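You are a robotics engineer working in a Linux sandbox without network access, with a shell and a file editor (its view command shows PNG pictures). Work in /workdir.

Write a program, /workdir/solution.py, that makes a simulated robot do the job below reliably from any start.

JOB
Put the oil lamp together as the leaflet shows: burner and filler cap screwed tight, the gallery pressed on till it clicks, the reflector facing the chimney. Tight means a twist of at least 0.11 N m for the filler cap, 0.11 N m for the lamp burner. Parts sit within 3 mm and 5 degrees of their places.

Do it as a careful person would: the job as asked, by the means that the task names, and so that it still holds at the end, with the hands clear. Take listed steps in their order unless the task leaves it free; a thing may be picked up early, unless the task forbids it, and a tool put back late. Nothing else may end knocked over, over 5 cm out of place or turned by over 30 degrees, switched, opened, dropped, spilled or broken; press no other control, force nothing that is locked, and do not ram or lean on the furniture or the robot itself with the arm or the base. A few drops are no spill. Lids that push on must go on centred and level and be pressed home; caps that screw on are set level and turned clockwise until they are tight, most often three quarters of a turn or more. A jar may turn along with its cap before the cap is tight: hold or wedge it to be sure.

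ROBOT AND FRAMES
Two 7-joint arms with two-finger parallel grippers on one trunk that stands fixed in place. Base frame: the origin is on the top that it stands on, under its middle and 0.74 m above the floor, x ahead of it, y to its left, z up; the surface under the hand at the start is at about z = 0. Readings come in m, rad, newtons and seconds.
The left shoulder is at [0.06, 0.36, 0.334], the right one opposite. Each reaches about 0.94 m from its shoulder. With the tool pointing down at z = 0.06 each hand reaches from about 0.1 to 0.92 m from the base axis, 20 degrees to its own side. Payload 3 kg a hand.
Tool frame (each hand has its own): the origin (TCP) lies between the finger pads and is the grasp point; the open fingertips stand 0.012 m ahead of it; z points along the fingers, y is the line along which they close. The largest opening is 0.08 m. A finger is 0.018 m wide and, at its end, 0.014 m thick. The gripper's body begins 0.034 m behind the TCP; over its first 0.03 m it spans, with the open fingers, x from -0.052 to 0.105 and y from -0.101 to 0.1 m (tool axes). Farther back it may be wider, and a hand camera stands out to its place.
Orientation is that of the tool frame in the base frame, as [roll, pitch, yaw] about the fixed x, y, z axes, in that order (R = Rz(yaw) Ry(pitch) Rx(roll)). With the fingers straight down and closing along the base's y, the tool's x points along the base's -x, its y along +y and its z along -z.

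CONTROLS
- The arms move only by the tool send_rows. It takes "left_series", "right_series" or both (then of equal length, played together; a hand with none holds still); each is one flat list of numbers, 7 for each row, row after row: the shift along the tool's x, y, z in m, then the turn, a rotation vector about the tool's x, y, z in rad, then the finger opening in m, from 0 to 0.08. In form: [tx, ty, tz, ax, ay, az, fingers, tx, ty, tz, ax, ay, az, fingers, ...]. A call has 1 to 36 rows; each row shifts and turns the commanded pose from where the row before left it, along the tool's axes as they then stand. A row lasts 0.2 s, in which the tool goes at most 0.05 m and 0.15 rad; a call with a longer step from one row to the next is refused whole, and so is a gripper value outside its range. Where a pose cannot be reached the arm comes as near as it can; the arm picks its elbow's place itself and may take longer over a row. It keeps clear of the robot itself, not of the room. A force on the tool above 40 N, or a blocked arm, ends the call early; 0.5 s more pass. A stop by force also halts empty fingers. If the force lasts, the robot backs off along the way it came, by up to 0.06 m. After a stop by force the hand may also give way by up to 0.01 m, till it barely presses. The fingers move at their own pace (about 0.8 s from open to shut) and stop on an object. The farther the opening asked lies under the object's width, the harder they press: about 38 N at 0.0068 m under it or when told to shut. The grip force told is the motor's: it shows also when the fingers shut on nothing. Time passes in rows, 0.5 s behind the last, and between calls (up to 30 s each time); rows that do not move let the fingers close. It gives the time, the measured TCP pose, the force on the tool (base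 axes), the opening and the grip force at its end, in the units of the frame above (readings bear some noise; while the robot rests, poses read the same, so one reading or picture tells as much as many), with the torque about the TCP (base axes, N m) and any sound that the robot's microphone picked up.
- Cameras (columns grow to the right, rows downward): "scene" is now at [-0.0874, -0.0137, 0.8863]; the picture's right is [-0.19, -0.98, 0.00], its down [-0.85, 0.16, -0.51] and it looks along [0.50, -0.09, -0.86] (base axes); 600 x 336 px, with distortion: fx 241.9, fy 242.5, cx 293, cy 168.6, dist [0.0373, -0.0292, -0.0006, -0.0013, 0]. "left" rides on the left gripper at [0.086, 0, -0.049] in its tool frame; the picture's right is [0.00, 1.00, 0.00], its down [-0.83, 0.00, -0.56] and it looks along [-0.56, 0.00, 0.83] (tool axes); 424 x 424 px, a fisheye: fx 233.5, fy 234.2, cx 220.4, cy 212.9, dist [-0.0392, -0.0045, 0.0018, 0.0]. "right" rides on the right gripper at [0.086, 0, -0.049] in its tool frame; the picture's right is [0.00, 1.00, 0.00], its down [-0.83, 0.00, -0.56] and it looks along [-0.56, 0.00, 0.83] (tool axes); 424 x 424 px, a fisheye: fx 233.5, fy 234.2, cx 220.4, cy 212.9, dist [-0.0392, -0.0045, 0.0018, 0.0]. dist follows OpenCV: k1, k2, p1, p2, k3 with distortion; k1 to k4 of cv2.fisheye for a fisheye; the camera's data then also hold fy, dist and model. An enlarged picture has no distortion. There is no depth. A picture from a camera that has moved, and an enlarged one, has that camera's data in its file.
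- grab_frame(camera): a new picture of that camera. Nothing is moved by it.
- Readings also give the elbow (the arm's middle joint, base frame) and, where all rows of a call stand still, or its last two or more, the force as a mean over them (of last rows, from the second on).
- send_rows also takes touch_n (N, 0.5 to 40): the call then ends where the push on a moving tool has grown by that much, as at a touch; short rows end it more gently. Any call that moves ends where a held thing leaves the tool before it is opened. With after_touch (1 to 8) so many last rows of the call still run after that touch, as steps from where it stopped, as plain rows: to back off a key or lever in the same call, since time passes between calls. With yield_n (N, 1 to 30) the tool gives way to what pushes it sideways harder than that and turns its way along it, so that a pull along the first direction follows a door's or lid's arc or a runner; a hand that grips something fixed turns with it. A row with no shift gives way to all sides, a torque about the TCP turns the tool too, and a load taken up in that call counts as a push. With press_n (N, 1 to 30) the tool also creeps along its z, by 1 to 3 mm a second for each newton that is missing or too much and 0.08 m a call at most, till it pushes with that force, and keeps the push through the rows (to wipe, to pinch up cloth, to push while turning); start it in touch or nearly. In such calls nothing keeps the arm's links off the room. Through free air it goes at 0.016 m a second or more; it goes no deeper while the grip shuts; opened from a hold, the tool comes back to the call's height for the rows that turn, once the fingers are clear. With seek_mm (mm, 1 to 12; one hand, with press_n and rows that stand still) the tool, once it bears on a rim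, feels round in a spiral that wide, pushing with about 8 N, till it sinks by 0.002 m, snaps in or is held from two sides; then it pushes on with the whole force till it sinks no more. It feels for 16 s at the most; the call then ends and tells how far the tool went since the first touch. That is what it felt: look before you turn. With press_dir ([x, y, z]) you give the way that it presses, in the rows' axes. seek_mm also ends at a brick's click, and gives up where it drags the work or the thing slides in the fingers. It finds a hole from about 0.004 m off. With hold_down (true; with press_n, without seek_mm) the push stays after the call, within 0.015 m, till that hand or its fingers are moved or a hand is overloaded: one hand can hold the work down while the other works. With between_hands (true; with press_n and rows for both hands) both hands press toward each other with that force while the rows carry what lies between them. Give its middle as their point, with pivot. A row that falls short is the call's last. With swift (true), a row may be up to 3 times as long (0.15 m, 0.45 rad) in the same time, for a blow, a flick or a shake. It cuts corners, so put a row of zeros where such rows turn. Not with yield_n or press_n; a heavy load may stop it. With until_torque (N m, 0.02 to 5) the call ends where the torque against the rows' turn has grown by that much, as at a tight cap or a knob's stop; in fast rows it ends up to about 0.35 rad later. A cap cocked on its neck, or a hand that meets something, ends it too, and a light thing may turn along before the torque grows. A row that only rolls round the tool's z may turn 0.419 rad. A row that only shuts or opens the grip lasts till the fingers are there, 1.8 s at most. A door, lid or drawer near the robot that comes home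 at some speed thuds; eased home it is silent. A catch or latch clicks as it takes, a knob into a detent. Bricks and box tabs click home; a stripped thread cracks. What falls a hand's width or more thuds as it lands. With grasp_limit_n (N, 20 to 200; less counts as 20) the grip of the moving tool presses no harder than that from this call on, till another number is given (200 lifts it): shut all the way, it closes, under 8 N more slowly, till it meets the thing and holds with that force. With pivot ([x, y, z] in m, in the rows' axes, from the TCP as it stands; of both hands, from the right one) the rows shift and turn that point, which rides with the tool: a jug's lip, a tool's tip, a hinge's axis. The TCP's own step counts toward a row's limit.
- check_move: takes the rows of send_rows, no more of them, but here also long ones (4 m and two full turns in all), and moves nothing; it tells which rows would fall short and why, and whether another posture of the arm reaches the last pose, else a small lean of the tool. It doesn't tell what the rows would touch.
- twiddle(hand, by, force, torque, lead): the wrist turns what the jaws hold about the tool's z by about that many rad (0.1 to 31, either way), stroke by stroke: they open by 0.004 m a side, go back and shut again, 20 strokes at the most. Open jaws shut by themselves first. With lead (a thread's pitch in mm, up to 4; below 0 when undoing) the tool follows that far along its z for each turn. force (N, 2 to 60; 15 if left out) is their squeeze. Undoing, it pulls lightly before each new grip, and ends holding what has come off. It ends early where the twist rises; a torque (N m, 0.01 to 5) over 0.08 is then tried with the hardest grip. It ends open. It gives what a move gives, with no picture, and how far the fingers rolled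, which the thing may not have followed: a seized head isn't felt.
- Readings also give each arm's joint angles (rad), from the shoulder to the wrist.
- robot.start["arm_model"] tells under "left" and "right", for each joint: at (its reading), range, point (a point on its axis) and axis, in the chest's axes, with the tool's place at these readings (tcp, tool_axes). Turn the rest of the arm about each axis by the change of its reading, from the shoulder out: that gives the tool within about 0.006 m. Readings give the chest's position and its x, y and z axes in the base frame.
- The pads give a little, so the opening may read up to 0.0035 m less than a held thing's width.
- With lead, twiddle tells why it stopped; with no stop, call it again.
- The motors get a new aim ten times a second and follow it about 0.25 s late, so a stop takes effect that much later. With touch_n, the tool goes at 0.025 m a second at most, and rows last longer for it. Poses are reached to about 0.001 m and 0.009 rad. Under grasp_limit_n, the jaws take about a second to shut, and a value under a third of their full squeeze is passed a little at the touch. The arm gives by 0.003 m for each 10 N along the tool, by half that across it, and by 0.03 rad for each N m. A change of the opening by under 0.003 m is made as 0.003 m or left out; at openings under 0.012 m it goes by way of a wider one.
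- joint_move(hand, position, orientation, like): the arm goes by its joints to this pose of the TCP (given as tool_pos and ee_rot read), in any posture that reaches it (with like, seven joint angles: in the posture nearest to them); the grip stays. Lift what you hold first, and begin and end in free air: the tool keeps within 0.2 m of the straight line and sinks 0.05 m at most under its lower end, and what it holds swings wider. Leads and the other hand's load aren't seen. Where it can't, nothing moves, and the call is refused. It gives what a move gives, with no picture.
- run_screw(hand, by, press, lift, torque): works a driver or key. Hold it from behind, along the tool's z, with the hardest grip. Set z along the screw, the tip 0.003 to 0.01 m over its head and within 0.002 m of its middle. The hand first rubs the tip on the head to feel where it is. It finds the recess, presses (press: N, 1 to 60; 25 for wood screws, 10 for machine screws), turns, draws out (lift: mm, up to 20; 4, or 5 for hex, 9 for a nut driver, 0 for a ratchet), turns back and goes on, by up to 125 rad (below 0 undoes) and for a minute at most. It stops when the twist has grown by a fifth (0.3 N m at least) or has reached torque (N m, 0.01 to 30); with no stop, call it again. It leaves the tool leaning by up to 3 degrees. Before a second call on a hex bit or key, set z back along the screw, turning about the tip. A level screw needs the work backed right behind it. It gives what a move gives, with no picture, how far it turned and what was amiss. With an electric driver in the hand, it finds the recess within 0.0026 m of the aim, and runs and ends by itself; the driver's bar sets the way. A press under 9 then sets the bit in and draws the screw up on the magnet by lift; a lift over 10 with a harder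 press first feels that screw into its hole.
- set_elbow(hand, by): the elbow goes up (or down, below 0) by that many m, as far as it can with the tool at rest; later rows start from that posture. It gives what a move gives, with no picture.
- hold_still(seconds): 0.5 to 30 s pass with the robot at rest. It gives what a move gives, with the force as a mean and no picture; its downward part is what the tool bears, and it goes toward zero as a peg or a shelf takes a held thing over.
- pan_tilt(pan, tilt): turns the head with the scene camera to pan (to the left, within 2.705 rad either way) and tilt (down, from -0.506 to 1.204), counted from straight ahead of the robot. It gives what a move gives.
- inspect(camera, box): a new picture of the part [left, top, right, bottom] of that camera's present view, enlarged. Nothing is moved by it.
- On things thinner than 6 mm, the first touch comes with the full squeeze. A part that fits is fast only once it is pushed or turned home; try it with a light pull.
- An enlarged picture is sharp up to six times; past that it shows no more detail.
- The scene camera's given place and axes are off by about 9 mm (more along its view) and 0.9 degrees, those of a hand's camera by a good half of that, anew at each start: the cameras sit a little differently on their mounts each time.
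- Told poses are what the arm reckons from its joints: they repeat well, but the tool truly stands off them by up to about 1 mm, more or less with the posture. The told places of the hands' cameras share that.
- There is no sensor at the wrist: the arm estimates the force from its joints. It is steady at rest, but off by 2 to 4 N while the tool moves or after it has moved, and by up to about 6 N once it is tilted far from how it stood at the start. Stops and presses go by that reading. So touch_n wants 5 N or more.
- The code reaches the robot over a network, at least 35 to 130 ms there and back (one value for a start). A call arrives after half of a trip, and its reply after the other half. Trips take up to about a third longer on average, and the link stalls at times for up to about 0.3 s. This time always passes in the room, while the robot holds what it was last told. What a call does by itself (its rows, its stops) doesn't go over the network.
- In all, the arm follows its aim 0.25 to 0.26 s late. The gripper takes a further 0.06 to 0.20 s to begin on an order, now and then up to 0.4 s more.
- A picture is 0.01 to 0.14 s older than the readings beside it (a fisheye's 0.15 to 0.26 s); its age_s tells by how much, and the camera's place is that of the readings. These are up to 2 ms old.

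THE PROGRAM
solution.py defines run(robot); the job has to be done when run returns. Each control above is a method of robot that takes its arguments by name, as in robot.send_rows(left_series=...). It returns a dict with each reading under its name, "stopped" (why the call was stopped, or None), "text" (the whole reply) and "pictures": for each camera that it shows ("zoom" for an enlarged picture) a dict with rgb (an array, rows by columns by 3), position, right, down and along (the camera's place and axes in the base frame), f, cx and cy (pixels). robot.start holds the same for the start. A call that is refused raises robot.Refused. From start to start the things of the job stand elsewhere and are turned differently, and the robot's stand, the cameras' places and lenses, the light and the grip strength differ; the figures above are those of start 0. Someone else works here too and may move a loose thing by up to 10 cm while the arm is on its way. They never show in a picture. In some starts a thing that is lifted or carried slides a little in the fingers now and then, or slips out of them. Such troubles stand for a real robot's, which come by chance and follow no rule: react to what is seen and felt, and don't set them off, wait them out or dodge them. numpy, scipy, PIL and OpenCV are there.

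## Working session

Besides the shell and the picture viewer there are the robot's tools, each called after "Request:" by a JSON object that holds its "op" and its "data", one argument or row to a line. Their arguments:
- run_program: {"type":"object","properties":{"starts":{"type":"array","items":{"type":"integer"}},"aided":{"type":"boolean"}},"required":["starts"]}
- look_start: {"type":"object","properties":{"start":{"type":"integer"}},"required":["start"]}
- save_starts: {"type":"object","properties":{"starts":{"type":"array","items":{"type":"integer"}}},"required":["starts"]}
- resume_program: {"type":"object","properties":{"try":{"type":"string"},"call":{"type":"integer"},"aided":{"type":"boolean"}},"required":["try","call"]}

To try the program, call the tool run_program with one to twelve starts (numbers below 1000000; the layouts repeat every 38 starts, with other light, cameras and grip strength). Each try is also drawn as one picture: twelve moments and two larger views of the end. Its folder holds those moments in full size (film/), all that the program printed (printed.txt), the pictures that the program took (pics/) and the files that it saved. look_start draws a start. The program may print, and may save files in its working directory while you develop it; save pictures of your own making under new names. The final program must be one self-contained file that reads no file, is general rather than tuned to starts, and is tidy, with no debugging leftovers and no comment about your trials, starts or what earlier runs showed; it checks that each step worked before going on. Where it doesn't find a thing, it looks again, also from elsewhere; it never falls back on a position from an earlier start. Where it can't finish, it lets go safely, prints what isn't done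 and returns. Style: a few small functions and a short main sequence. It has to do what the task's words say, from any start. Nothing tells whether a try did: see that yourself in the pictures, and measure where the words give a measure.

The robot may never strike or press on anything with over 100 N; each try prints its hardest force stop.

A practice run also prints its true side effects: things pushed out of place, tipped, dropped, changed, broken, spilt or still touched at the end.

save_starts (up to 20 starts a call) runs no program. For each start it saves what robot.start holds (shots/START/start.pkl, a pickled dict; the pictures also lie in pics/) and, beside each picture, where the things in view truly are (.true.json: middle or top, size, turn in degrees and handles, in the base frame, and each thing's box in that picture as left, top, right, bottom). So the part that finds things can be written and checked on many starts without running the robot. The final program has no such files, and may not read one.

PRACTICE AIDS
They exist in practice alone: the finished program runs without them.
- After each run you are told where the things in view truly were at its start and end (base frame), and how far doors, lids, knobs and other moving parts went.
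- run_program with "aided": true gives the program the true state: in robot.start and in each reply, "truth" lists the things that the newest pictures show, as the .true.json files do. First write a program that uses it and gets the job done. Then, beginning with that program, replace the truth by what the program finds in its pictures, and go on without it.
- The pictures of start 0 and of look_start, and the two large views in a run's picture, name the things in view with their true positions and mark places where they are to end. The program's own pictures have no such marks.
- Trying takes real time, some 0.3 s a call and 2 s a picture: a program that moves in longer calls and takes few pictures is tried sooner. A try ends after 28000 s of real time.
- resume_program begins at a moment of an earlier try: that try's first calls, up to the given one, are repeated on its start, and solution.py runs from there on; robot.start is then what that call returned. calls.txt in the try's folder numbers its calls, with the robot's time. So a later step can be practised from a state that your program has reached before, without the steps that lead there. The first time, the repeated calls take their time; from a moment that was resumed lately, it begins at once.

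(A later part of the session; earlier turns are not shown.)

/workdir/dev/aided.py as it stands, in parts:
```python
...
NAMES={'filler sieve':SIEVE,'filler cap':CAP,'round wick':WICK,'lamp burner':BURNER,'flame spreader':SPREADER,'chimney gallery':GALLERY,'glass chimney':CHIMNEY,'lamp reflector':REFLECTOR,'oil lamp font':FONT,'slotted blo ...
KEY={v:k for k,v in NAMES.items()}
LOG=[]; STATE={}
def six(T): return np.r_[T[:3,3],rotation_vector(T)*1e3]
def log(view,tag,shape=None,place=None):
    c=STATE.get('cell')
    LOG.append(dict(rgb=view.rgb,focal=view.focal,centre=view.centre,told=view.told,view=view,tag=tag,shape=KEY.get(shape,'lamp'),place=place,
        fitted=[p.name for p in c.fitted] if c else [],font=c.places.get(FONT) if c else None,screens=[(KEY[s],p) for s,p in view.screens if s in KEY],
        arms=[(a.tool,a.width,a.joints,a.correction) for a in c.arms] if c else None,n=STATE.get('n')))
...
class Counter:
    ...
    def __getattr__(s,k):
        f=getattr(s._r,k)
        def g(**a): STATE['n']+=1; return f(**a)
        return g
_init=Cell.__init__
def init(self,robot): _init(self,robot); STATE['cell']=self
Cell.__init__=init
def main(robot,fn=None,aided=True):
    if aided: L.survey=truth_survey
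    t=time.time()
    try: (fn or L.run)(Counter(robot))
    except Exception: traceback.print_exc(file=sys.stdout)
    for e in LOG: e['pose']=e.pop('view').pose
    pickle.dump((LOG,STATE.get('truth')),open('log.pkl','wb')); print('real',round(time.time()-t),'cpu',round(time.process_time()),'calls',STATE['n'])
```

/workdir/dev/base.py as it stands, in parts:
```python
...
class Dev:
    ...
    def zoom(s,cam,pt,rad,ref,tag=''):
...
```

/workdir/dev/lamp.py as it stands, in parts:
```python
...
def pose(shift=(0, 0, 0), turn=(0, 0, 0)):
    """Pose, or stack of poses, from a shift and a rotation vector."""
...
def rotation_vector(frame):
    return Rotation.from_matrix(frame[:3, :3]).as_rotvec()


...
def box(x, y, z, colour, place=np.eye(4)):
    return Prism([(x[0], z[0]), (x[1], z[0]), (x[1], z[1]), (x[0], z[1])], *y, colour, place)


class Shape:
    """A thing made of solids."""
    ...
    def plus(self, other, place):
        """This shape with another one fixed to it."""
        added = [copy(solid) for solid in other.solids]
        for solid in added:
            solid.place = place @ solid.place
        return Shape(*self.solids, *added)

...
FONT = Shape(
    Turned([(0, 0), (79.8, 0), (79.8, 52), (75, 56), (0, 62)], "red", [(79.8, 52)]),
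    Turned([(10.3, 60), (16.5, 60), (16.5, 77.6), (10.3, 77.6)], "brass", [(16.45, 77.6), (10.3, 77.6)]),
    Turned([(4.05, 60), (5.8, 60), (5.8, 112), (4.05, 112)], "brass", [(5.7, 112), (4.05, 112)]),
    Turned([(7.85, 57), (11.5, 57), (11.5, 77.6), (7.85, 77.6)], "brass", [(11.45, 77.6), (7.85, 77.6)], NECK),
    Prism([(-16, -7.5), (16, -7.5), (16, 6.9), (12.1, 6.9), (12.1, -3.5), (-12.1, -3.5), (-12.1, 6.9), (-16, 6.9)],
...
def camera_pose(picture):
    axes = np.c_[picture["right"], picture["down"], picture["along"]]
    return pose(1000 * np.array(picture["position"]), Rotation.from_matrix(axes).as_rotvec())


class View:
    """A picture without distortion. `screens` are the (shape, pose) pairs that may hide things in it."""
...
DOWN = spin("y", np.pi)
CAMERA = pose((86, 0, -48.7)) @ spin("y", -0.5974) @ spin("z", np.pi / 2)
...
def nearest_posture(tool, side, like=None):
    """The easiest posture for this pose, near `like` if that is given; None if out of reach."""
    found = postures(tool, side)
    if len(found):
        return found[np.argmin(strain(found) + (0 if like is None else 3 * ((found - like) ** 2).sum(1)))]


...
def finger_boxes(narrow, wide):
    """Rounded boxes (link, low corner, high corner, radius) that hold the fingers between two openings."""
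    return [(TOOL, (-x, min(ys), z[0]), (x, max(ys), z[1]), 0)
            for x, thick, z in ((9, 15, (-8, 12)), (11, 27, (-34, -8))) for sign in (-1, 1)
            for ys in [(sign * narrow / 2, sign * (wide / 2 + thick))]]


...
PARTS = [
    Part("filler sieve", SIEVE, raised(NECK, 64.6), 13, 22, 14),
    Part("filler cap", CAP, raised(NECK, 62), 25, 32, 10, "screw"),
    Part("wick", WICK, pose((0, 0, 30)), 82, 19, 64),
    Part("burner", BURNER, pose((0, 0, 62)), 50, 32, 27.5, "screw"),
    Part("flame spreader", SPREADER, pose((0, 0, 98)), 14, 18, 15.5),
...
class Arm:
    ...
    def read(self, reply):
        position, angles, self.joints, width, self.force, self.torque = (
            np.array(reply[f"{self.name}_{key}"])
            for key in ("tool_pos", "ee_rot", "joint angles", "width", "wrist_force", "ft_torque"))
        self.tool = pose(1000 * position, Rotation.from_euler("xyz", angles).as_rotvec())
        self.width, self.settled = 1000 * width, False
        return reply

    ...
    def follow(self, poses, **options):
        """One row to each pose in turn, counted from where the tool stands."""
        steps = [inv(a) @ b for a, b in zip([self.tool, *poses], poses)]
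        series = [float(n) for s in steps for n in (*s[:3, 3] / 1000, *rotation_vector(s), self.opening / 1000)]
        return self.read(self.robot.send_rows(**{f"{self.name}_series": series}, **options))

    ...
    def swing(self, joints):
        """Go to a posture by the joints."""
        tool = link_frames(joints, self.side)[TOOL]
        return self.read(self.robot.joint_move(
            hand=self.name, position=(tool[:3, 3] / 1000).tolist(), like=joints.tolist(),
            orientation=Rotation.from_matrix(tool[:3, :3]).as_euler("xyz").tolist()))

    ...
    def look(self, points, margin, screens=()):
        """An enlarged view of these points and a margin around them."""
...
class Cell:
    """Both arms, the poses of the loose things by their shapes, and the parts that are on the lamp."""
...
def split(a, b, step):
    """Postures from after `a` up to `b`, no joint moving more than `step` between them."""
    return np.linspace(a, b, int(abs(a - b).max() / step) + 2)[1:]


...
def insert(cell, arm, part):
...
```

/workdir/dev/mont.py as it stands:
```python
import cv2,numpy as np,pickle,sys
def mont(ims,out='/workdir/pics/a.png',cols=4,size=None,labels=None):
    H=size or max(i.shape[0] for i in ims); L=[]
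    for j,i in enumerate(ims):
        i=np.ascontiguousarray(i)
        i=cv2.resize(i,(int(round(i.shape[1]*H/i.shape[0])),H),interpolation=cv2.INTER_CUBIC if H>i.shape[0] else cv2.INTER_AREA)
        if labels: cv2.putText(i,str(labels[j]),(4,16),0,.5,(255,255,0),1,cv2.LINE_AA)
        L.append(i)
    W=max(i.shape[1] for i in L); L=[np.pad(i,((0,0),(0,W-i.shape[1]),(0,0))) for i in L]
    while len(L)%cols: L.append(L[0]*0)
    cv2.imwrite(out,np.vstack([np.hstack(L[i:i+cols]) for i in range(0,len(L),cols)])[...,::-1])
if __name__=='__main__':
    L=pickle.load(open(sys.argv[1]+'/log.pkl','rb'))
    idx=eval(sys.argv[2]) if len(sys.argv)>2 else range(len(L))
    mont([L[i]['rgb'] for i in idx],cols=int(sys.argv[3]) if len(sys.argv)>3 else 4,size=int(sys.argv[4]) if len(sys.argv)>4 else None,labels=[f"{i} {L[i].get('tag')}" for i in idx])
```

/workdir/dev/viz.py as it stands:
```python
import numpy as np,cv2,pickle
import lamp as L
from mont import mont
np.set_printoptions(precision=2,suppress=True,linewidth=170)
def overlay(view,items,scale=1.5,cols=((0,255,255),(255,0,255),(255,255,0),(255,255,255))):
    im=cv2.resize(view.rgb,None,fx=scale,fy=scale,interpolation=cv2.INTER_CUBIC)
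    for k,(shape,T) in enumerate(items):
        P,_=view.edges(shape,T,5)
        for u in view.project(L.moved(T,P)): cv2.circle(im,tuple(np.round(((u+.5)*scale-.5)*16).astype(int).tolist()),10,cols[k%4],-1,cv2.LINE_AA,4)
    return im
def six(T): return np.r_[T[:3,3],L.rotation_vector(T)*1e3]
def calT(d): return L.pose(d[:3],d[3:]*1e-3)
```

```bash
cd /workdir; cut -c1-230 runs/010_start20/printed.txt | sed 's/\[("[a-z]* joints allow[^]]*\])//' | head -110; head -30 runs/010_start20/calls.txt | cut -c1-150; ls runs/010_start20/pics | wc -l
```

```text
cal left [195.98 -53.12  -4.81  13.2   -6.11   0.76] 0.8
cal left [187.97 -52.13  -4.24   0.79  16.41 -83.33] 0.8
cal left [189.43 -61.14  -3.99 -13.48  -6.7  -73.24] 0.76
cal left [196.34 -58.87  -4.98   1.87 -17.46 -73.11] 0.78
cal [ 2.59  3.86 -4.67 15.81  7.51  0.9 ] [191.31 -56.42  -0.02   0.     0.   -75.59] [0.81, 0.79, 0.75, 0.78]
cal right [183.2  -53.68   4.5   -3.05   3.36 -94.93] 0.83
cal right [195.51 -49.66   4.94   0.05   0.68 -98.65] 0.83
cal right [195.07 -63.68   4.48   0.28  -8.6  -89.79] 0.8
cal right [183.36 -56.02   4.67  -7.46  -0.44 -98.09] 0.81
cal [ 6.56  0.22  5.39  3.19  5.35 -0.83] [191.11 -56.29   0.01   0.     0.   -92.85] [0.83, 0.82, 0.8, 0.81]
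filler sieve left cost 0.11 tilt 0.0 [ 0.85  0.52  0.05  2.05 -0.05  0.58 -0.24]
  loose [ 430.47 -108.31   -0.18    0.      0.   2495.82] 0.77
  down [ 0.73 -0.41 -0.58  0.41  5.    0.22] None
  grip 20.6 24.3 [-0.4  1.9 -0.7]
  held [-1.58 -0.57 -0.66  5.96 43.57  0.38] [-1.19 -0.27 26.03] 0.76
  lamp [-0.4  -0.38 -0.06  0.    0.    9.78] [-0.5  -0.46  0.06  0.    0.   10.79] 0.77
  over [ 0.33 -0.1  -0.01  4.12 -5.31 -5.93] read [-0.94  0.35 -0.44 -0.1  -0.95 -0.11]
  over [ 0.27 -0.06 -0.17 -0.5   1.71  3.03] read [-0.98 -0.11 -0.6   0.22 -0.19 -0.44]
  over [-0.14  0.92 -0.27 -0.62  1.75 -5.92] read [-1.22  0.02 -0.59 -0.6  -0.23  0.61]
  in [-1.43  0.91  1.17 -0.06  3.99  1.5 ] [-1.1  1.1 -0.4] stopped in row 5 (left hand): the force on the tool changed by as much as was asked; the commanded pose now lies on the row's line, as far along as the tool got [("left j
  fitted [-0.17 -0.43 -1.45  0.45 -2.43 -0.  ] 0.9
filler cap left cost 0.57 tilt 0.0 [ 0.74  0.07 -0.15  2.84  0.04  0.23  0.34]
  loose [  363.95   162.6     -0.26    -0.      -0.   -2042.04] 0.84
  down [ 0.59 -0.33 -0.16 -3.59  2.01 -3.84] None
  grip 30.4 25.2 [ 0.7  1.5 -0.8]
  held [-1.03 -0.37  0.26 -3.07 23.63 -0.11] [-0.19 -0.25 22.41] 0.76
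  lamp [ 0.98 -0.94  0.21  0.    0.   93.89] [ 1.08 -1.    0.34  0.    0.   93.76] 0.73
  over [ 0.26  0.07  0.39 -1.64 -1.99 -1.23] read [ 0.83 -1.03 -0.51  0.63 -0.48  0.18]
  over [ 0.19 -0.    0.39 -1.72 -1.96 -1.2 ] read [ 0.69 -1.07 -0.72  0.68  0.45  0.2 ]
  over [ 0.4  -0.23 -0.72 -1.8  -2.07 -1.15] read [ 0.83 -0.81 -0.53  0.6   0.35  0.25]
  in [ 1.4  -0.55 24.9   4.38  4.36 -1.3 ] [ 0.5 -0.4 -0.7] stopped in row 3 (left hand): the force on the tool changed by as much as was asked; the commanded pose now lies on the row's line, as far along as the tool got [("left j
  turn [  -1.5     2.22    0.25   37.24   -5.31 1198.54] 24.7 [0.3 0.8 7.3] [-0.15  0.03  0.05] None ]
  turn [  -2.87   -1.53    6.47   29.42   -9.01 1198.56] 14.8 [ 0.1 -1.3  5.7] [-0.01  0.14  0.15] None ]
  turn [   0.65   -1.15    0.98   38.96   -2.79 1198.36] 12.9 [  2.  -10.8   5.1] [-0.2   0.04  0.07] None ]
  turn [  -0.78    1.02    1.02   31.89   -6.94 1199.45] 8.7 [ 2.8 -6.   6. ] [-0.29  0.06  0.05] None ]
  turn [  -2.2     2.83    0.07   30.91   -1.98 1205.72] 5.8 [-3.7 -1.6  6.2] [-0.19 -0.06 -0.02] None ]
  turn [ -0.71   0.52   1.02   7.98  -0.49 306.9 ] 2.0 [-0.5  0.8 -0.9] [-0.11  0.01 -0.03] stopped in row 4 (left hand): the torque grew by the amount asked; the commanded pose is now the measured one [("left joints allow a turn 
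  fitted [-0.66 -0.9  -0.06  6.72 -2.74 -0.  ] 0.28
wick left cost 0.07 tilt 0.0 [ 0.38  0.03  0.    2.63 -0.    0.49 -0.47]
  loose [  461.31   197.99     4.13     5.49     9.77 -1640.59] 0.84
  down [0.91 0.41 0.13 0.95 0.1  5.4 ] None
  grip 18.5 24.8 [ 0.9  0.3 -0.9]
  held [-0.53  0.12 -0.17 -0.96  1.   -0.12] [-1.23 -0.15 75.8 ] 0.86
  lamp [ 4.03  3.65  0.09  0.    0.   62.29] [ 4.05  3.68  0.21  0.    0.   63.24] 0.67
  over [-0.37 -0.49  0.33  0.52  1.   -5.34] read [-0.77 -0.52 -0.75  0.76 -1.45 -0.92]
  over [0.22 0.25 0.24 0.63 1.03 3.05] read [-0.75 -0.64 -0.45  0.85  0.61 -0.54]
  over [0.23 0.24 0.14 0.55 0.97 2.98] read [-0.67 -0.75 -0.55  0.75  0.59  1.39]
  in [ 0.88 -0.31 81.69  1.   -0.56  3.59] [ 1.5  3.3 -0.2] stopped in row 3 (left hand): the force on the tool changed by as much as was asked; the commanded pose now lies on the row's line, as far along as the tool got [("left j
  fitted [  0.08   0.34  -6.27 -23.39   6.98  -0.  ] 0.3
burner left cost 0.28 tilt 0.0 [ 0.89  0.29  0.07  2.39 -0.04  0.46 -1.48]
  loose [ 346.65  -54.69   -0.11    0.      0.   1710.42] 0.82
  down [-0.32  0.01 -0.31 -1.59  3.    0.23] None
  grip 31.8 24.2 [ 1.5  1.4 -0.5]
  held [-2.99 -0.37 -0.49 -0.65 16.3  -0.23] [-1.64 -0.19 39.21] 0.81
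  lamp [ -0.45  -0.06   0.07   0.     0.   -81.13] [ -0.34  -0.11   0.17   0.     0.   -79.96] 0.63
  over [ 0.35 -0.24  0.94  0.36 -4.88 -4.45] read [-0.57 -0.58 -0.29 -0.04 -0.81  1.19]
  over [ 0.37 -0.5  -0.46 -5.6   0.97  4.25] read [-0.63 -1.21 -0.09  1.02 -0.06  0.75]
  over [-0.14  0.58  0.18  6.5   1.06 -4.66] read [-0.83 -0.69 -0.66  0.06  0.47  0.95]
  in [-0.35  0.92 15.06  3.25  3.78  2.48] [0.3 1.9 0.6] stopped in row 10 (left hand): the force on the tool changed by as much as was asked; the commanded pose now lies on the row's line, as far along as the tool got [("left joi
  turn [  -1.87    0.87    7.74   32.14    3.73 1206.69] 7.4 [-4.5  0.4  5.9] [0.05 0.02 0.08] None ]
  turn [  -0.18    0.46    0.4    22.5     0.43 1198.77] 5.6 [-8.4  0.   5.9] [-0.03  0.18  0.08] None ]
  turn [  -0.43    1.05    0.41   21.08    0.32 1195.79] 5.4 [-2.8  1.4  8.5] [-0.1   0.08 -0.09] None ]
  turn [  -0.53    1.08    0.41   20.95   -1.03 1196.82] 5.3 [-3.2 -0.6  4.9] [-0.02  0.08  0.02] None ]
  turn [  -0.66    1.33    0.51   20.52   -1.2  1197.8 ] 5.0 [-0.8  0.5  7.7] [-0.09 -0.03  0.1 ] None ]
  turn [  -0.28    0.81    0.71   18.51    0.17 1193.86] 4.8 [3.3 3.1 4.7] [-0.15  0.25  0.06] None ]
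  turn [   0.19   -0.47    0.4    22.03   -0.   1196.78] 5.3 [ 3.3 -1.9  6.2] [-0.02  0.2   0.02] None ]
  fitted [ 0.84 -0.92  5.91  2.81 -1.08  0.  ] 0.81
flame spreader left cost 0.09 tilt 0.0 [ 0.93  0.54  0.1   2.01 -0.09  0.6  -1.8 ]
  loose [ 371.27 -159.57    0.01    0.      0.   -279.25] 0.9
  down [ 0.33 -0.4   0.01  5.59 -5.   -1.64] None
  grip 17.1 24.1 [0.6 2.1 0.3]
  held [-1.85 -0.62 -1.02 -4.05 15.9   0.41] [-1.7   0.02 26.56] 0.83
  lamp [ 0.97 -0.37  0.14  0.    0.   -4.58] [ 1.09 -0.44  0.38  0.    0.   -4.43] 0.58
  over [-0.32  0.16 -0.13 -2.77  1.51  7.29] read [-0.6  -0.86 -0.74  0.57 -1.41  0.01]
  over [-0.24  0.15 -0.08  3.27 -4.71 -1.41] read [-0.63 -0.93 -0.57  0.48 -0.82  0.35]
  over [ 0.67 -0.62 -0.36 -2.46  1.38 -1.3 ] read [-0.79 -1.08 -0.45  0.37  0.32 -0.59]
  in [-2.03  0.28 -0.18 -1.97  1.29 -0.72] [1.4 1.4 1. ] stopped in row 5 (left hand): the force on the tool changed by as much as was asked; the commanded pose now lies on the row's line, as far along as the tool got [("left join
  fitted [ 0.06 -0.07 -0.76 12.22 -3.89  0.  ] 0.81
gallery left cost 0.68 tilt 0.0 [ 1.01  0.73  0.1   1.69 -0.1   0.73 -1.59]
  loose [ 364.75 -242.53    0.22    0.      0.   -139.63] 0.7
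  down [-0.07  0.05 -0.18 -3.59 -0.    1.97] None
  grip 57.4 24.4 [ 1.4  2.1 -0.1]
  held [-2.35 -0.04  0.46  7.34 -1.49  0.03] [-2.34 -0.13 15.14] 0.53
  lamp [ 0.06  0.06  0.17  0.    0.   -1.43] [ 0.06  0.05  0.4   0.    0.   -1.92] 0.59
  over [-0.47  0.61  0.03  1.51  1.66  6.23] read [-0.39 -0.09 -0.47  0.2  -0.81  0.12]
  over [ 0.14 -0.   -0.24  1.25  1.91 -2.49] read [-0.54 -0.99 -0.54  0.31 -0.45 -0.6 ]
  over [ 0.14  0.   -0.24  1.34  1.92 -2.44] read [-0.6  -1.07 -0.55  0.22 -0.49 -0.54]
  in [-2.01 -0.48  8.19 -1.55 -2.64  4.1 ] [-1.7  0.7 -0.5] stopped in row 9 (left hand): the force on the tool changed by as much as was asked; the commanded pose now lies on the row's line, as far along as the tool got [("left j
  press [-2.79 -0.83  4.6   2.15  2.96  1.1 ] [-6.7  8.4 28.7] None , ('heard', 'snap')]
  fitted [-0.65 -1.25  4.05  5.26 -5.84  0.  ] 0.74
chimney left cost 0.04 tilt 0.0 [ 1.18  0.39  0.1   1.9  -0.05  0.85 -0.63]
  loose [  244.08  -241.33    -0.09    -0.      -0.   -1675.52] 0.56
  down [ 0.43 -0.36  0.81 -1.59  0.   -1.72] None
  grip 42.3 27.2 [0.4 1.5 0. ]
  held [-0.04 -0.51 -1.43 -0.1  26.5   0.33] [  3.44   0.57 135.71] 0.55
  lamp [ 0.76  1.62 -0.06  0.    0.   12.98] [ 0.76  1.68 -0.25  0.    0.   13.19] 0.54
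  over [-0.69  0.3  -0.12  5.41  2.22 -3.88] read [-0.41 -0.9  -0.44  0.54 -0.04  0.02]
  over [ 0.24 -0.64 -0.17 -2.92  2.67  5.25] read [-0.58 -1.16 -0.37  1.4  -0.34  0.38]
  over [-0.14 -0.76  0.25 -3.21  2.54 -3.78] read [-0.86 -1.   -0.45  1.14 -0.12  0.36]
  in [ 0.94 -1.25 15.64 -4.73 -6.5  -4.12] [0.6 1.  0.9] stopped in row 7 (left hand): the force on the tool changed by as much as was asked; the commanded pose now lies on the row's line, as far along as the tool got [("left join
  fitted [-0.48 -0.68  3.64  1.37  3.79 -0.  ] 0.28
reflector right cost 0.42 tilt 1.05 [-0.5   0.24  0.04  2.16  0.41  1.72 -2.81]
  loose [ 408.1  -406.9     4.      5.95    2.19 -966.27] 0.69
  down [ 0.48 -0.31  1.02 -1.89 -3.49  0.47] None
  grip 3.8 24.5 [ 1.1  0.2 -0.1]
  held [ -0.21  -0.08  -3.19   3.77 -30.93   3.67] [113.4   -4.67 107.17] 0.76
  lamp [ -7.91  -6.56   0.09   0.     0.   115.27] [ -7.84  -6.65   0.18   0.     0.   109.99] 0.48
  over [-0.18 -0.37 -0.51 -0.43  0.86 -1.12] read [ 0.49 -0.01  0.71 -1.66 -0.58 -1.38]
  over [-0.18 -0.36 -0.41 -0.38  0.86 -1.12] read [-0.04  0.22  1.    1.02 -1.58 -0.3 ]
  over [-0.35 -0.03  0.39 -0.39  0.91 -1.18] read [-0.17  0.54  0.85  0.97 -1.53 -0.33]
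1 1.5 s joint_move
2 3.0 s joint_move
3 4.4 s pan_tilt
4 5.6 s hold_still
5 5.7 s grab_frame
6 5.7 s inspect
7 5.8 s inspect
8 5.9 s inspect
9 5.9 s inspect
10 6.0 s inspect
11 6.1 s inspect
12 6.1 s inspect
13 6.2 s inspect
14 9.8 s joint_move
15 12.0 s joint_move
16 14.1 s joint_move
17 16.1 s joint_move
18 18.2 s joint_move
19 19.3 s hold_still
20 19.4 s inspect
21 22.3 s joint_move
22 24.1 s joint_move
23 25.3 s hold_still
24 25.4 s inspect
25 28.9 s joint_move
26 31.1 s joint_move
27 32.2 s hold_still
28 32.3 s inspect
29 35.4 s joint_move
30 37.2 s joint_move
168
```

View /workdir/runs/010_start20/film.png

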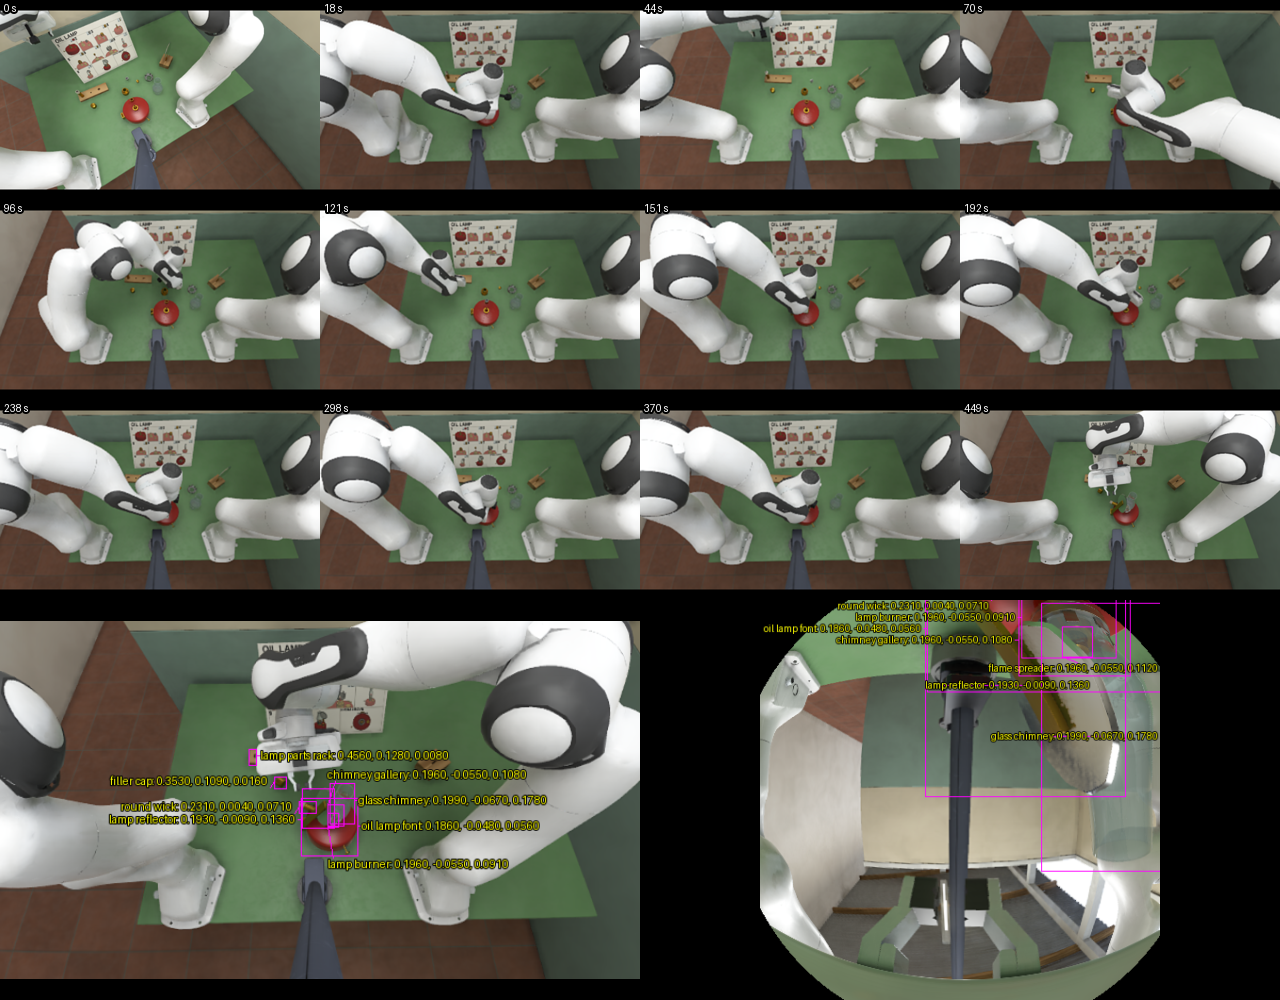

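```bash
cd /workdir && ls -l --time-style=full-iso runs/010_start20/pics/*.png | awk '{print $7,$9}' | sed 's/\.[0-9]* .*pics\// /' | tr '\n' ';' | cut -c1-1500; cat > dev/show.py <<'EOF'
from viz import *
import aided,sys
from lamp import *
def load(run):
    import glob
    d=run if '/' in str(run) else glob.glob(f'/workdir/runs/{int(run):03d}_*')[0]
    return pickle.load(open(d+'/log.pkl','rb'))
def shape_of(e):
    if e['shape']!='lamp': return aided.NAMES[e['shape']]
    sh=FONT
    for p in PARTS:
        if p.name in e['fitted']: sh=sh.plus(p.shape,p.seat)
    return sh
def view_of(e,fingers=True):
    v=View.__new__(View); v.rgb,v.focal,v.centre,v.told,v.pose=e['rgb'],e['focal'],e['centre'],e['told'],e['pose']; v.size=np.array(v.rgb.shape[1::-1])
    v.screens=[(aided.NAMES[n],p) for n,p in e['screens']]
    for tool,w,q,c in e['arms'] or []:
        if fingers and abs(tool@CAMERA-v.told).max()<3: v.screens.append((Shape(*[box(*zip(lo,hi),'black') for _,lo,hi,_ in finger_boxes(w,w)]),tool)); v.tool=tool
    return v
if __name__=='__main__':
    LOG,T=load(sys.argv[1])
    if len(sys.argv)<3: print(' '.join(f"{i}:{e['tag']}/{e['shape'].split()[-1]}@{e['n']}" for i,e in enumerate(LOG))); sys.exit()
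    idx=list(eval(sys.argv[2])); sc=float(sys.argv[4]) if len(sys.argv)>4 else 1
    mont([overlay(view_of(LOG[i]),[(shape_of(LOG[i]),LOG[i]['place'])] if LOG[i]['place'] is not None and len(sys.argv)<6 else [],sc) for i in idx],cols=int(sys.argv[3]) if len(sys.argv)>3 else 4,labels=[f"{i} {LOG[i]['tag']}" for i in idx])
EOF
cd dev; python3 show.py 10; python3 show.py 10 "[18,19,20,21,23,24,25,26,28,29,30,31]" 4 1
```

```text
00:00:00 000_left.png;00:00:00 000_right.png;00:00:00 000_scene.png;00:00:00 006_scene.png;00:00:00 007_zoom.png;00:00:00 008_zoom.png;00:00:00 009_zoom.png;00:00:00 010_zoom.png;00:00:00 011_zoom.png;00:00:00 012_zoom.png;00:00:00 013_zoom.png;00:00:00 014_zoom.png;00:00:00 023_zoom.png;00:00:00 028_zoom.png;00:00:00 033_zoom.png;00:00:00 038_zoom.png;00:00:00 047_zoom.png;00:00:00 052_zoom.png;00:00:00 057_zoom.png;00:00:00 062_zoom.png;00:00:00 074_zoom.png;00:00:00 084_zoom.png;00:00:00 085_zoom.png;00:00:00 086_zoom.png;00:00:00 089_zoom.png;00:00:00 093_zoom.png;00:00:00 096_zoom.png;00:00:00 102_zoom.png;00:00:00 108_zoom.png;00:00:00 120_zoom.png;00:00:00 121_zoom.png;00:00:00 122_zoom.png;00:00:00 125_zoom.png;00:00:00 129_zoom.png;00:00:00 132_zoom.png;00:00:00 163_zoom.png;00:00:00 167_zoom.png;00:00:00 175_zoom.png;00:00:00 176_zoom.png;00:00:00 177_zoom.png;00:00:00 181_zoom.png;00:00:00 184_zoom.png;00:00:00 187_zoom.png;00:00:00 192_zoom.png;00:00:00 197_zoom.png;00:00:00 206_zoom.png;00:00:00 207_zoom.png;00:00:00 208_zoom.png;00:00:00 211_zoom.png;00:00:00 214_zoom.png;00:00:00 217_zoom.png;00:00:00 254_zoom.png;00:00:00 259_zoom.png;00:00:00 266_zoom.png;00:00:00 267_zoom.png;00:00:00 268_zoom.png;00:00:00 271_zoom.png;00:00:00 275_zoom.png;00:00:00 278_zoom.png;00:00:00 283_zoom.png;00:00:00 288_zoom.png;00:00:00 297_zoom.png;00:00:00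 298_zoom.png;00:00:00 299_zoom.png;00:00:00 302_zoom.png;00:00:00 305_zoom.png;00:00:00 309_zoom.png;00:00:00 315_zoom.png;0
0:scene/lamp@5 1:tile/lamp@6 2:tile/lamp@7 3:tile/lamp@8 4:tile/lamp@9 5:tile/lamp@10 6:tile/lamp@11 7:tile/lamp@12 8:tile/lamp@13 9:cal/font@20 10:cal/font@24 11:cal/font@28 12:cal/font@32 13:cal/font@39 14:cal/font@43 15:cal/font@47 16:cal/font@51 17:loose/sieve@60 18:held/sieve@68 19:whole/font@70 20:close/font@70 21:fitted/sieve@84 22:loose/cap@89 23:held/cap@99 24:whole/lamp@101 25:close/lamp@101 26:fitted/cap@136 27:loose/wick@140 28:held/wick@147 29:whole/lamp@149 30:close/lamp@149 31:fitted/wick@163 32:loose/burner@167 33:held/burner@175 34:whole/lamp@177 35:close/lamp@177 36:fitted/burner@219 37:loose/spreader@223 38:held/spreader@230 39:whole/lamp@232 40:close/lamp@232 41:fitted/spreader@246 42:loose/gallery@251 43:held/gallery@259 44:whole/lamp@261 45:close/lamp@261 46:fitted/gallery@276 47:loose/chimney@281 48:held/chimney@289 49:whole/lamp@291 50:close/lamp@291 51:fitted/chimney@305 52:loose/reflector@312 53:held/reflector@321 54:whole/lamp@323 55:close/lamp@323 56:fitted/reflector@337
```

View /workdir/pics/a.png

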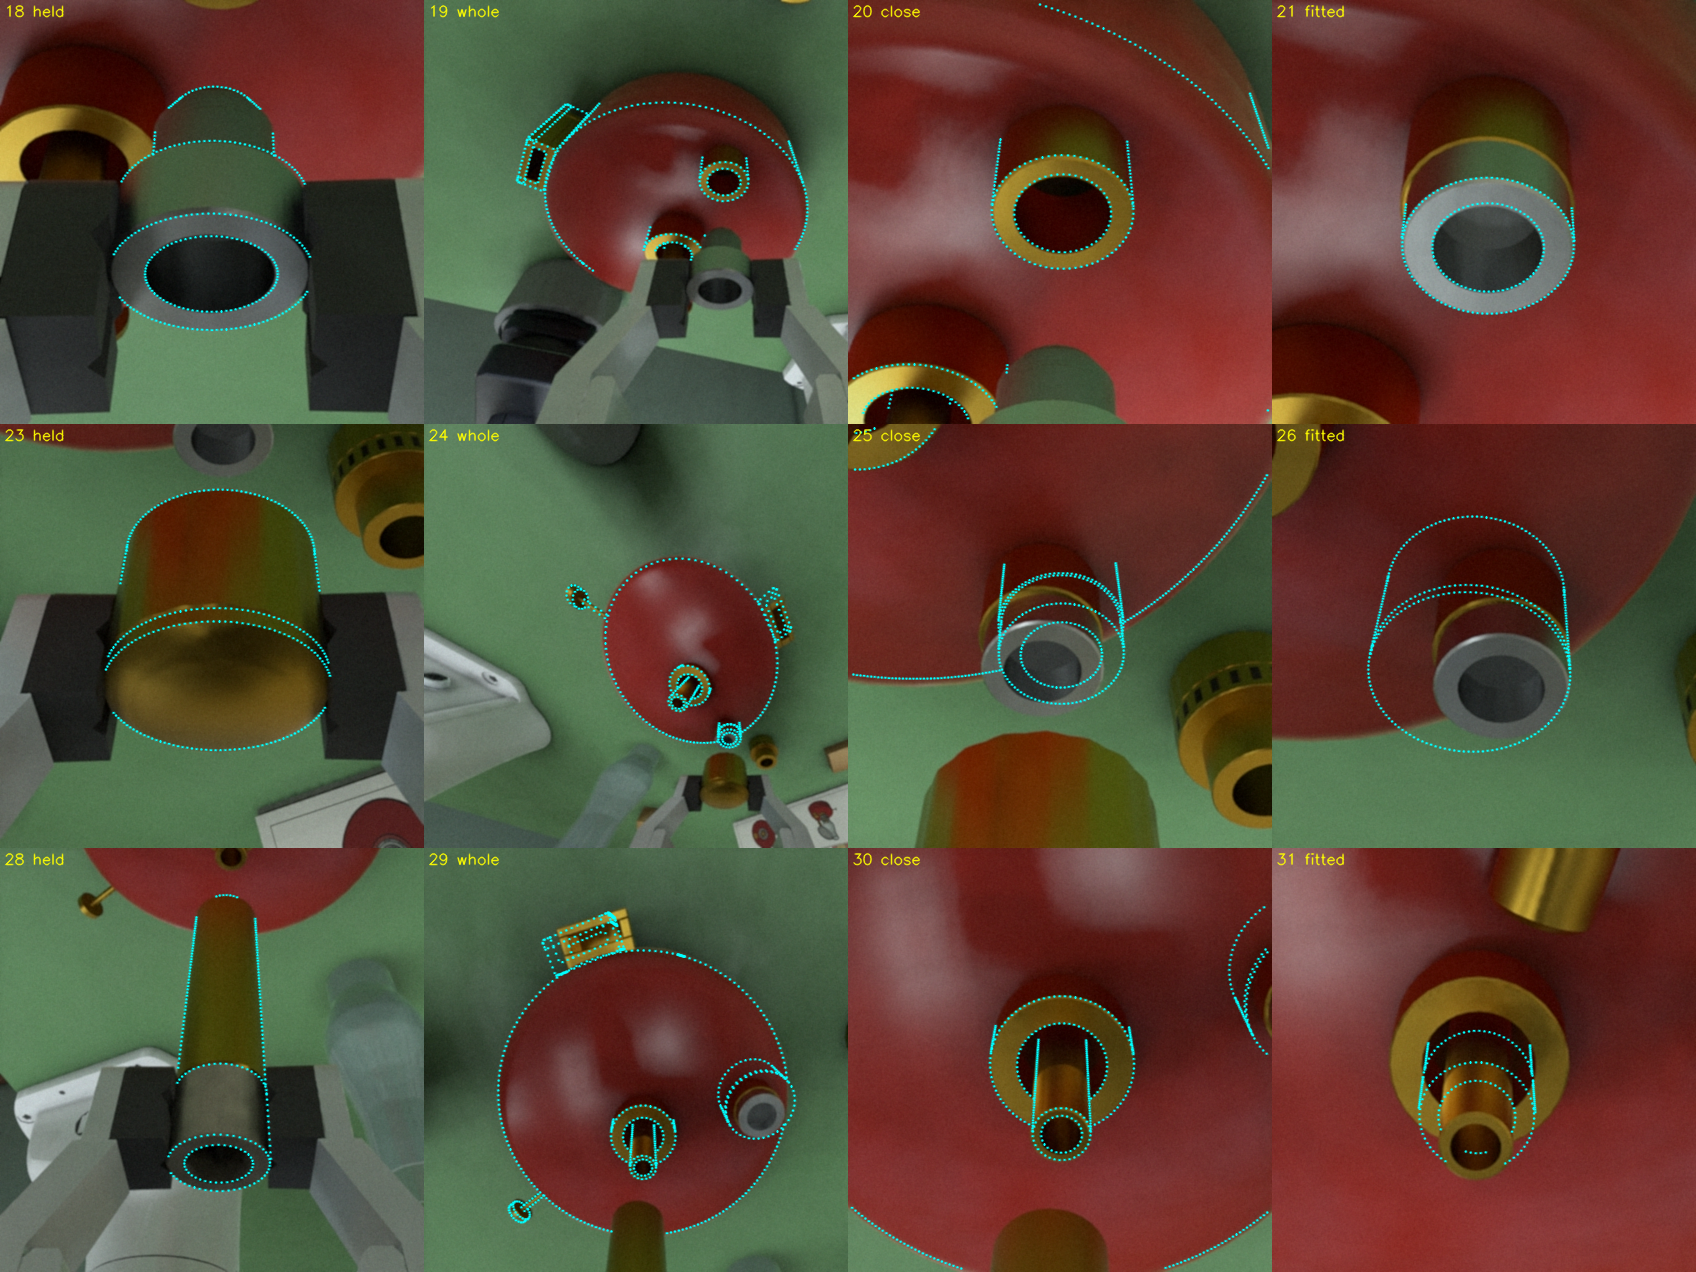

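```bash
cd /workdir/dev && cat > t5.py <<'EOF'
from show import *
import json,glob
from scipy.spatial.transform import Rotation as R
np.set_printoptions(precision=2,suppress=True,linewidth=200)
for f in sorted(glob.glob('/workdir/runs/010_start20/pics/*zoom.json'))[16:52]:
    j=json.load(open(f)); T=camera_pose(j)@inv(CAMERA)
    print(f[-13:-10],T[:3,3],np.degrees(rotation_vector(T@inv(DOWN))),np.degrees(R.from_matrix(T[:3,:3]).as_euler('xyz')))
print(j)
EOF
python3 t5.py
```

```text
074 [ 429.67 -106.05   85.67] [  0.16   0.   -67.  ] [179.87  -0.09 113.  ]
084 [249.95 -60.39 138.87] [   0.46   -0.21 -155.02] [179.78  -0.29  24.98]
085 [249.95 -60.39 138.87] [   0.46   -0.21 -155.01] [179.78  -0.29  24.99]
086 [249.95 -60.39 138.87] [   0.46   -0.21 -155.02] [179.78  -0.29  24.98]
089 [250.69 -60.6  107.63] [  -2.81   -0.57 -155.  ] [-179.96    2.07   24.97]
093 [250.61 -60.39 107.46] [  -2.96   -1.22 -154.49] [179.61   2.28  25.47]
096 [249.58 -60.18 107.36] [  -2.96   -1.22 -155.01] [179.6    2.28  24.96]
102 [250.76 -61.27 151.24] [  -3.02   -1.24 -154.52] [179.6    2.33  25.45]
108 [363.06 163.81  81.6 ] [  0.21   0.05 -11.79] [179.8   -0.07 168.21]
120 [249.7  -61.16 143.42] [  0.37  -0.06 -34.28] [179.64  -0.05 145.72]
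121 [249.7  -61.15 143.42] [  0.37  -0.05 -34.28] [179.64  -0.06 145.72]
122 [249.7  -61.15 143.42] [  0.37  -0.05 -34.28] [179.64  -0.06 145.72]
125 [249.03 -56.81 114.2 ] [ -0.32  -1.02 -29.19] [-179.94    1.06  150.81]
129 [249.03 -56.71 114.2 ] [ -0.32  -1.02 -29.19] [-179.95    1.06  150.81]
132 [248.73 -56.71 113.09] [ -0.32  -1.01 -29.18] [-179.94    1.05  150.82]
163 [252.2  -54.78 146.29] [ -0.49  -1.49 -46.36] [179.87   1.52 133.64]
167 [461.21 197.78 139.36] [ -0.22  -0.09 -48.92] [-179.84    0.17  131.08]
175 [193.04 -57.04 222.49] [  -0.1    -0.11 -104.58] [179.98   0.13  75.42]
176 [193.04 -57.04 222.5 ] [  -0.1    -0.11 -104.58] [179.98   0.13  75.42]
177 [193.04 -57.04 222.5 ] [  -0.1    -0.11 -104.58] [179.98   0.13  75.42]
181 [196.06 -52.24 192.75] [  -0.06    0.02 -101.33] [-179.95    0.03   78.67]
184 [195.97 -53.19 192.65] [  -0.06    0.01 -100.85] [-179.96    0.04   79.15]
187 [195.96 -53.18 192.55] [  -0.06    0.02 -100.85] [-179.95    0.03   79.15]
192 [196.45 -52.6  247.58] [  -0.11    0.03 -100.84] [-179.92    0.05   79.16]
197 [346.88 -53.64  98.91] [  -0.18   -0.02 -142.05] [-179.97    0.14   37.95]
206 [196.05 -54.59 186.18] [  -0.18   -0.12 -100.59] [-179.98    0.19   79.41]
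207 [196.05 -54.59 186.18] [  -0.18   -0.12 -100.59] [-179.98    0.19   79.41]
208 [196.05 -54.69 186.18] [  -0.18   -0.12 -100.59] [-179.98    0.19   79.41]
211 [196.21 -51.71 156.9 ] [  -1.12   -0.3  -105.56] [-179.62    0.93   74.44]
214 [196.03 -51.51 155.5 ] [  -0.68   -0.64 -105.07] [179.92   0.8   74.93]
217 [195.98 -52.31 156.12] [  -1.47   -0.74 -105.57] [-179.74    1.4    74.42]
254 [195.21 -53.15 163.28] [  -1.34   -0.87 -105.99] [-179.9     1.37   74.01]
259 [ 372.29 -158.43   86.9 ] [   0.15   -0.4  -165.93] [179.72  -0.07  14.07]
266 [196.22 -53.25 174.89] [  -0.41    0.04 -105.46] [-179.76    0.26   74.54]
267 [196.22 -53.25 174.9 ] [  -0.41    0.03 -105.46] [-179.76    0.26   74.54]
268 [196.22 -53.25 175.  ] [  -0.4     0.03 -105.46] [-179.77    0.26   74.54]
{'position': [0.2194, 0.0298, 0.2233], 'right': [0.9638, -0.2666, -0.004], 'down': [-0.2176, -0.7949, 0.5663], 'along': [-0.1542, -0.5449, -0.8242], 'f': 893.7, 'cx': 232.4, 'cy': 165.7, 'age_s': 0.208}
```

```bash
cd /workdir && python3 - <<'EOF'
s=open('dev/aided.py').read()
s=s.replace("        def g(**a): STATE['n']+=1; return f(**a)\n","""        def g(**a):
            STATE['n']+=1; t=time.time()
            try: return f(**a)
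            finally: TIMES.setdefault(k,[]).append(time.time()-t)
""").replace("LOG=[]; STATE={}","LOG=[]; STATE={}; TIMES={}").replace("'calls',STATE['n'])","'calls',STATE['n'],{k:(len(v),round(sum(v))) for k,v in TIMES.items()})")
open('dev/aided.py','w').write(s)
EOF
cat > solution.py <<'EOF'
import sys; sys.path.insert(0,'/workdir/dev')
import aided
from aided import *
def exp(robot):
    cell=Cell(robot); a=cell.arms[0]
    def at(tag):
        a.look(a.tool[:3,3],10); print(tag,a.tool[:3,3],np.degrees(Rotation.from_matrix(a.tool[:3,:3]).as_euler('xyz')))
    def step(d,r=(0,0,0),**k): a.follow([pose(d)@pose(a.tool[:3,3])@pose(turn=r)@pose(-a.tool[:3,3])@a.tool],**k)
    T=pose((350.4,100.3,330.2),(0,0,.7))@DOWN
    a.swing(nearest_posture(T,1)); at('jm')
    for i in range(6): step((.3,0,0)); at('x+.3')
    for i in range(3): step((-.4,0,0)); at('x-.4')
    for i in range(3): step((0,3.3,-5.3)); at('y+3.3 z-5.3')
    for i in range(4): step((0,0,0),(.003,0,0)); at('rx+.17')
    for i in range(3): a.swing(nearest_posture(pose((.3*i,0,0))@T,1)); at('jm+.3')
    for i in range(3): step((.3,0,-2),touch_n=8); at('touch x+.3 z-2')
def run(robot): aided.main(robot,exp)
EOF
```

```text
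(no output)
```

Request:
{"op": "run_program", "data": {
  "starts": [20]
}}

```text
start 20: the program ran to its end; ended at 48 s after 69 calls; force stops 0; side effects: none; picture: runs/011_start20/film.png
truly, at the start (base frame, m): oil lamp font middle [0.181, -0.049, 0.056], turned -5.0 degrees; filler sieve middle [0.429, -0.107, 0.011], turned 143.0 degrees; round wick middle [0.46, 0.198, 0.045], turned -94.0 degrees; flame spreader middle [0.371, -0.159, 0.014], turned -16.0 degrees; glass chimney middle [0.244, -0.24, 0.075], turned -96.0 degrees; lamp reflector middle [0.409, -0.414, 0.097], turned -54.0 degrees; filler cap middle [0.362, 0.163, 0.013], turned -117.0 degrees; lamp burner middle [0.346, -0.054, 0.022], turned 98.0 degrees; chimney gallery middle [0.365, -0.243, 0.013], turned -8.0 degrees; lamp leaflet middle [0.653, -0.048, 0.133], turned -89.0 degrees; lamp parts rack middle [0.456, 0.128, 0.008], turned -94.0 degrees; slotted block middle [0.411, -0.412, 0.018], turned -54.0 degrees
truly, at the end (base frame, m): oil lamp font middle [0.181, -0.049, 0.056], turned -5.0 degrees; filler sieve middle [0.429, -0.107, 0.011], turned 143.0 degrees; round wick middle [0.46, 0.198, 0.045], turned -94.0 degrees; flame spreader middle [0.371, -0.159, 0.014], turned -16.0 degrees; glass chimney middle [0.244, -0.24, 0.075], turned -96.0 degrees; lamp reflector middle [0.409, -0.414, 0.097], turned -54.0 degrees; filler cap middle [0.362, 0.163, 0.013], turned -117.0 degrees; lamp burner middle [0.346, -0.054, 0.022], turned 98.0 degrees; chimney gallery middle [0.365, -0.243, 0.013], turned -8.0 degrees; lamp parts rack middle [0.456, 0.128, 0.008], turned -94.0 degrees; slotted block middle [0.411, -0.412, 0.018], turned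 -54.0 degrees; lamp leaflet middle [0.653, -0.048, 0.133], turned -89.0 degrees
jm [351.23 100.35 329.69] [-179.9    -0.07 -139.94]
x+.3 [351.23 100.34 329.69] [-179.9    -0.08 -139.94]
x+.3 [351.95 100.54 329.61] [-179.89   -0.06 -139.94]
x+.3 [351.95 100.54 329.61] [-179.89   -0.06 -139.94]
x+.3 [351.95 100.54 329.61] [-179.89   -0.06 -139.95]
x+.3 [353.04 100.03 329.59] [-179.88   -0.08 -139.94]
x+.3 [353.43 100.93 329.68] [-179.9    -0.08 -139.95]
x-.4 [353.43 100.93 329.68] [-179.9    -0.08 -139.94]
x-.4 [351.85 100.52 329.7 ] [-179.89   -0.07 -139.95]
x-.4 [351.85 100.52 329.7 ] [-179.89   -0.07 -139.95]
y+3.3 z-5.3 [351.54 104.24 324.7 ] [-179.9    -0.07 -139.94]
y+3.3 z-5.3 [351.86 107.12 319.3 ] [-179.88   -0.07 -139.95]
y+3.3 z-5.3 [352.18 110.51 314.12] [-179.87   -0.05 -139.96]
rx+.17 [352.18 110.52 314.12] [-179.87   -0.05 -139.96]
rx+.17 [352.06 110.6  314.01] [ 179.94    0.4  -139.95]
rx+.17 [352.06 110.6  314.01] [ 179.93    0.4  -139.95]
rx+.17 [351.89 110.39 314.13] [ 179.47    0.22 -139.96]
jm+.3 [351.55 100.92 329.58] [-179.87   -0.08 -139.95]
jm+.3 [351.55 100.91 329.58] [-179.87   -0.08 -139.95]
jm+.3 [351.55 100.92 329.58] [-179.87   -0.08 -139.95]
touch x+.3 z-2 [352.44 100.44 327.7 ] [-179.88   -0.07 -139.94]
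touch x+.3 z-2 [352.57 100.43 325.42] [-179.86   -0.05 -139.94]
touch x+.3 z-2 [352.56 100.54 323.52] [-179.88   -0.05 -139.94]
real 128 cpu 1 calls 69 {'joint_move': (4, 10), 'hold_still': (23, 56), 'inspect': (23, 29), 'send_rows': (19, 33)}
```

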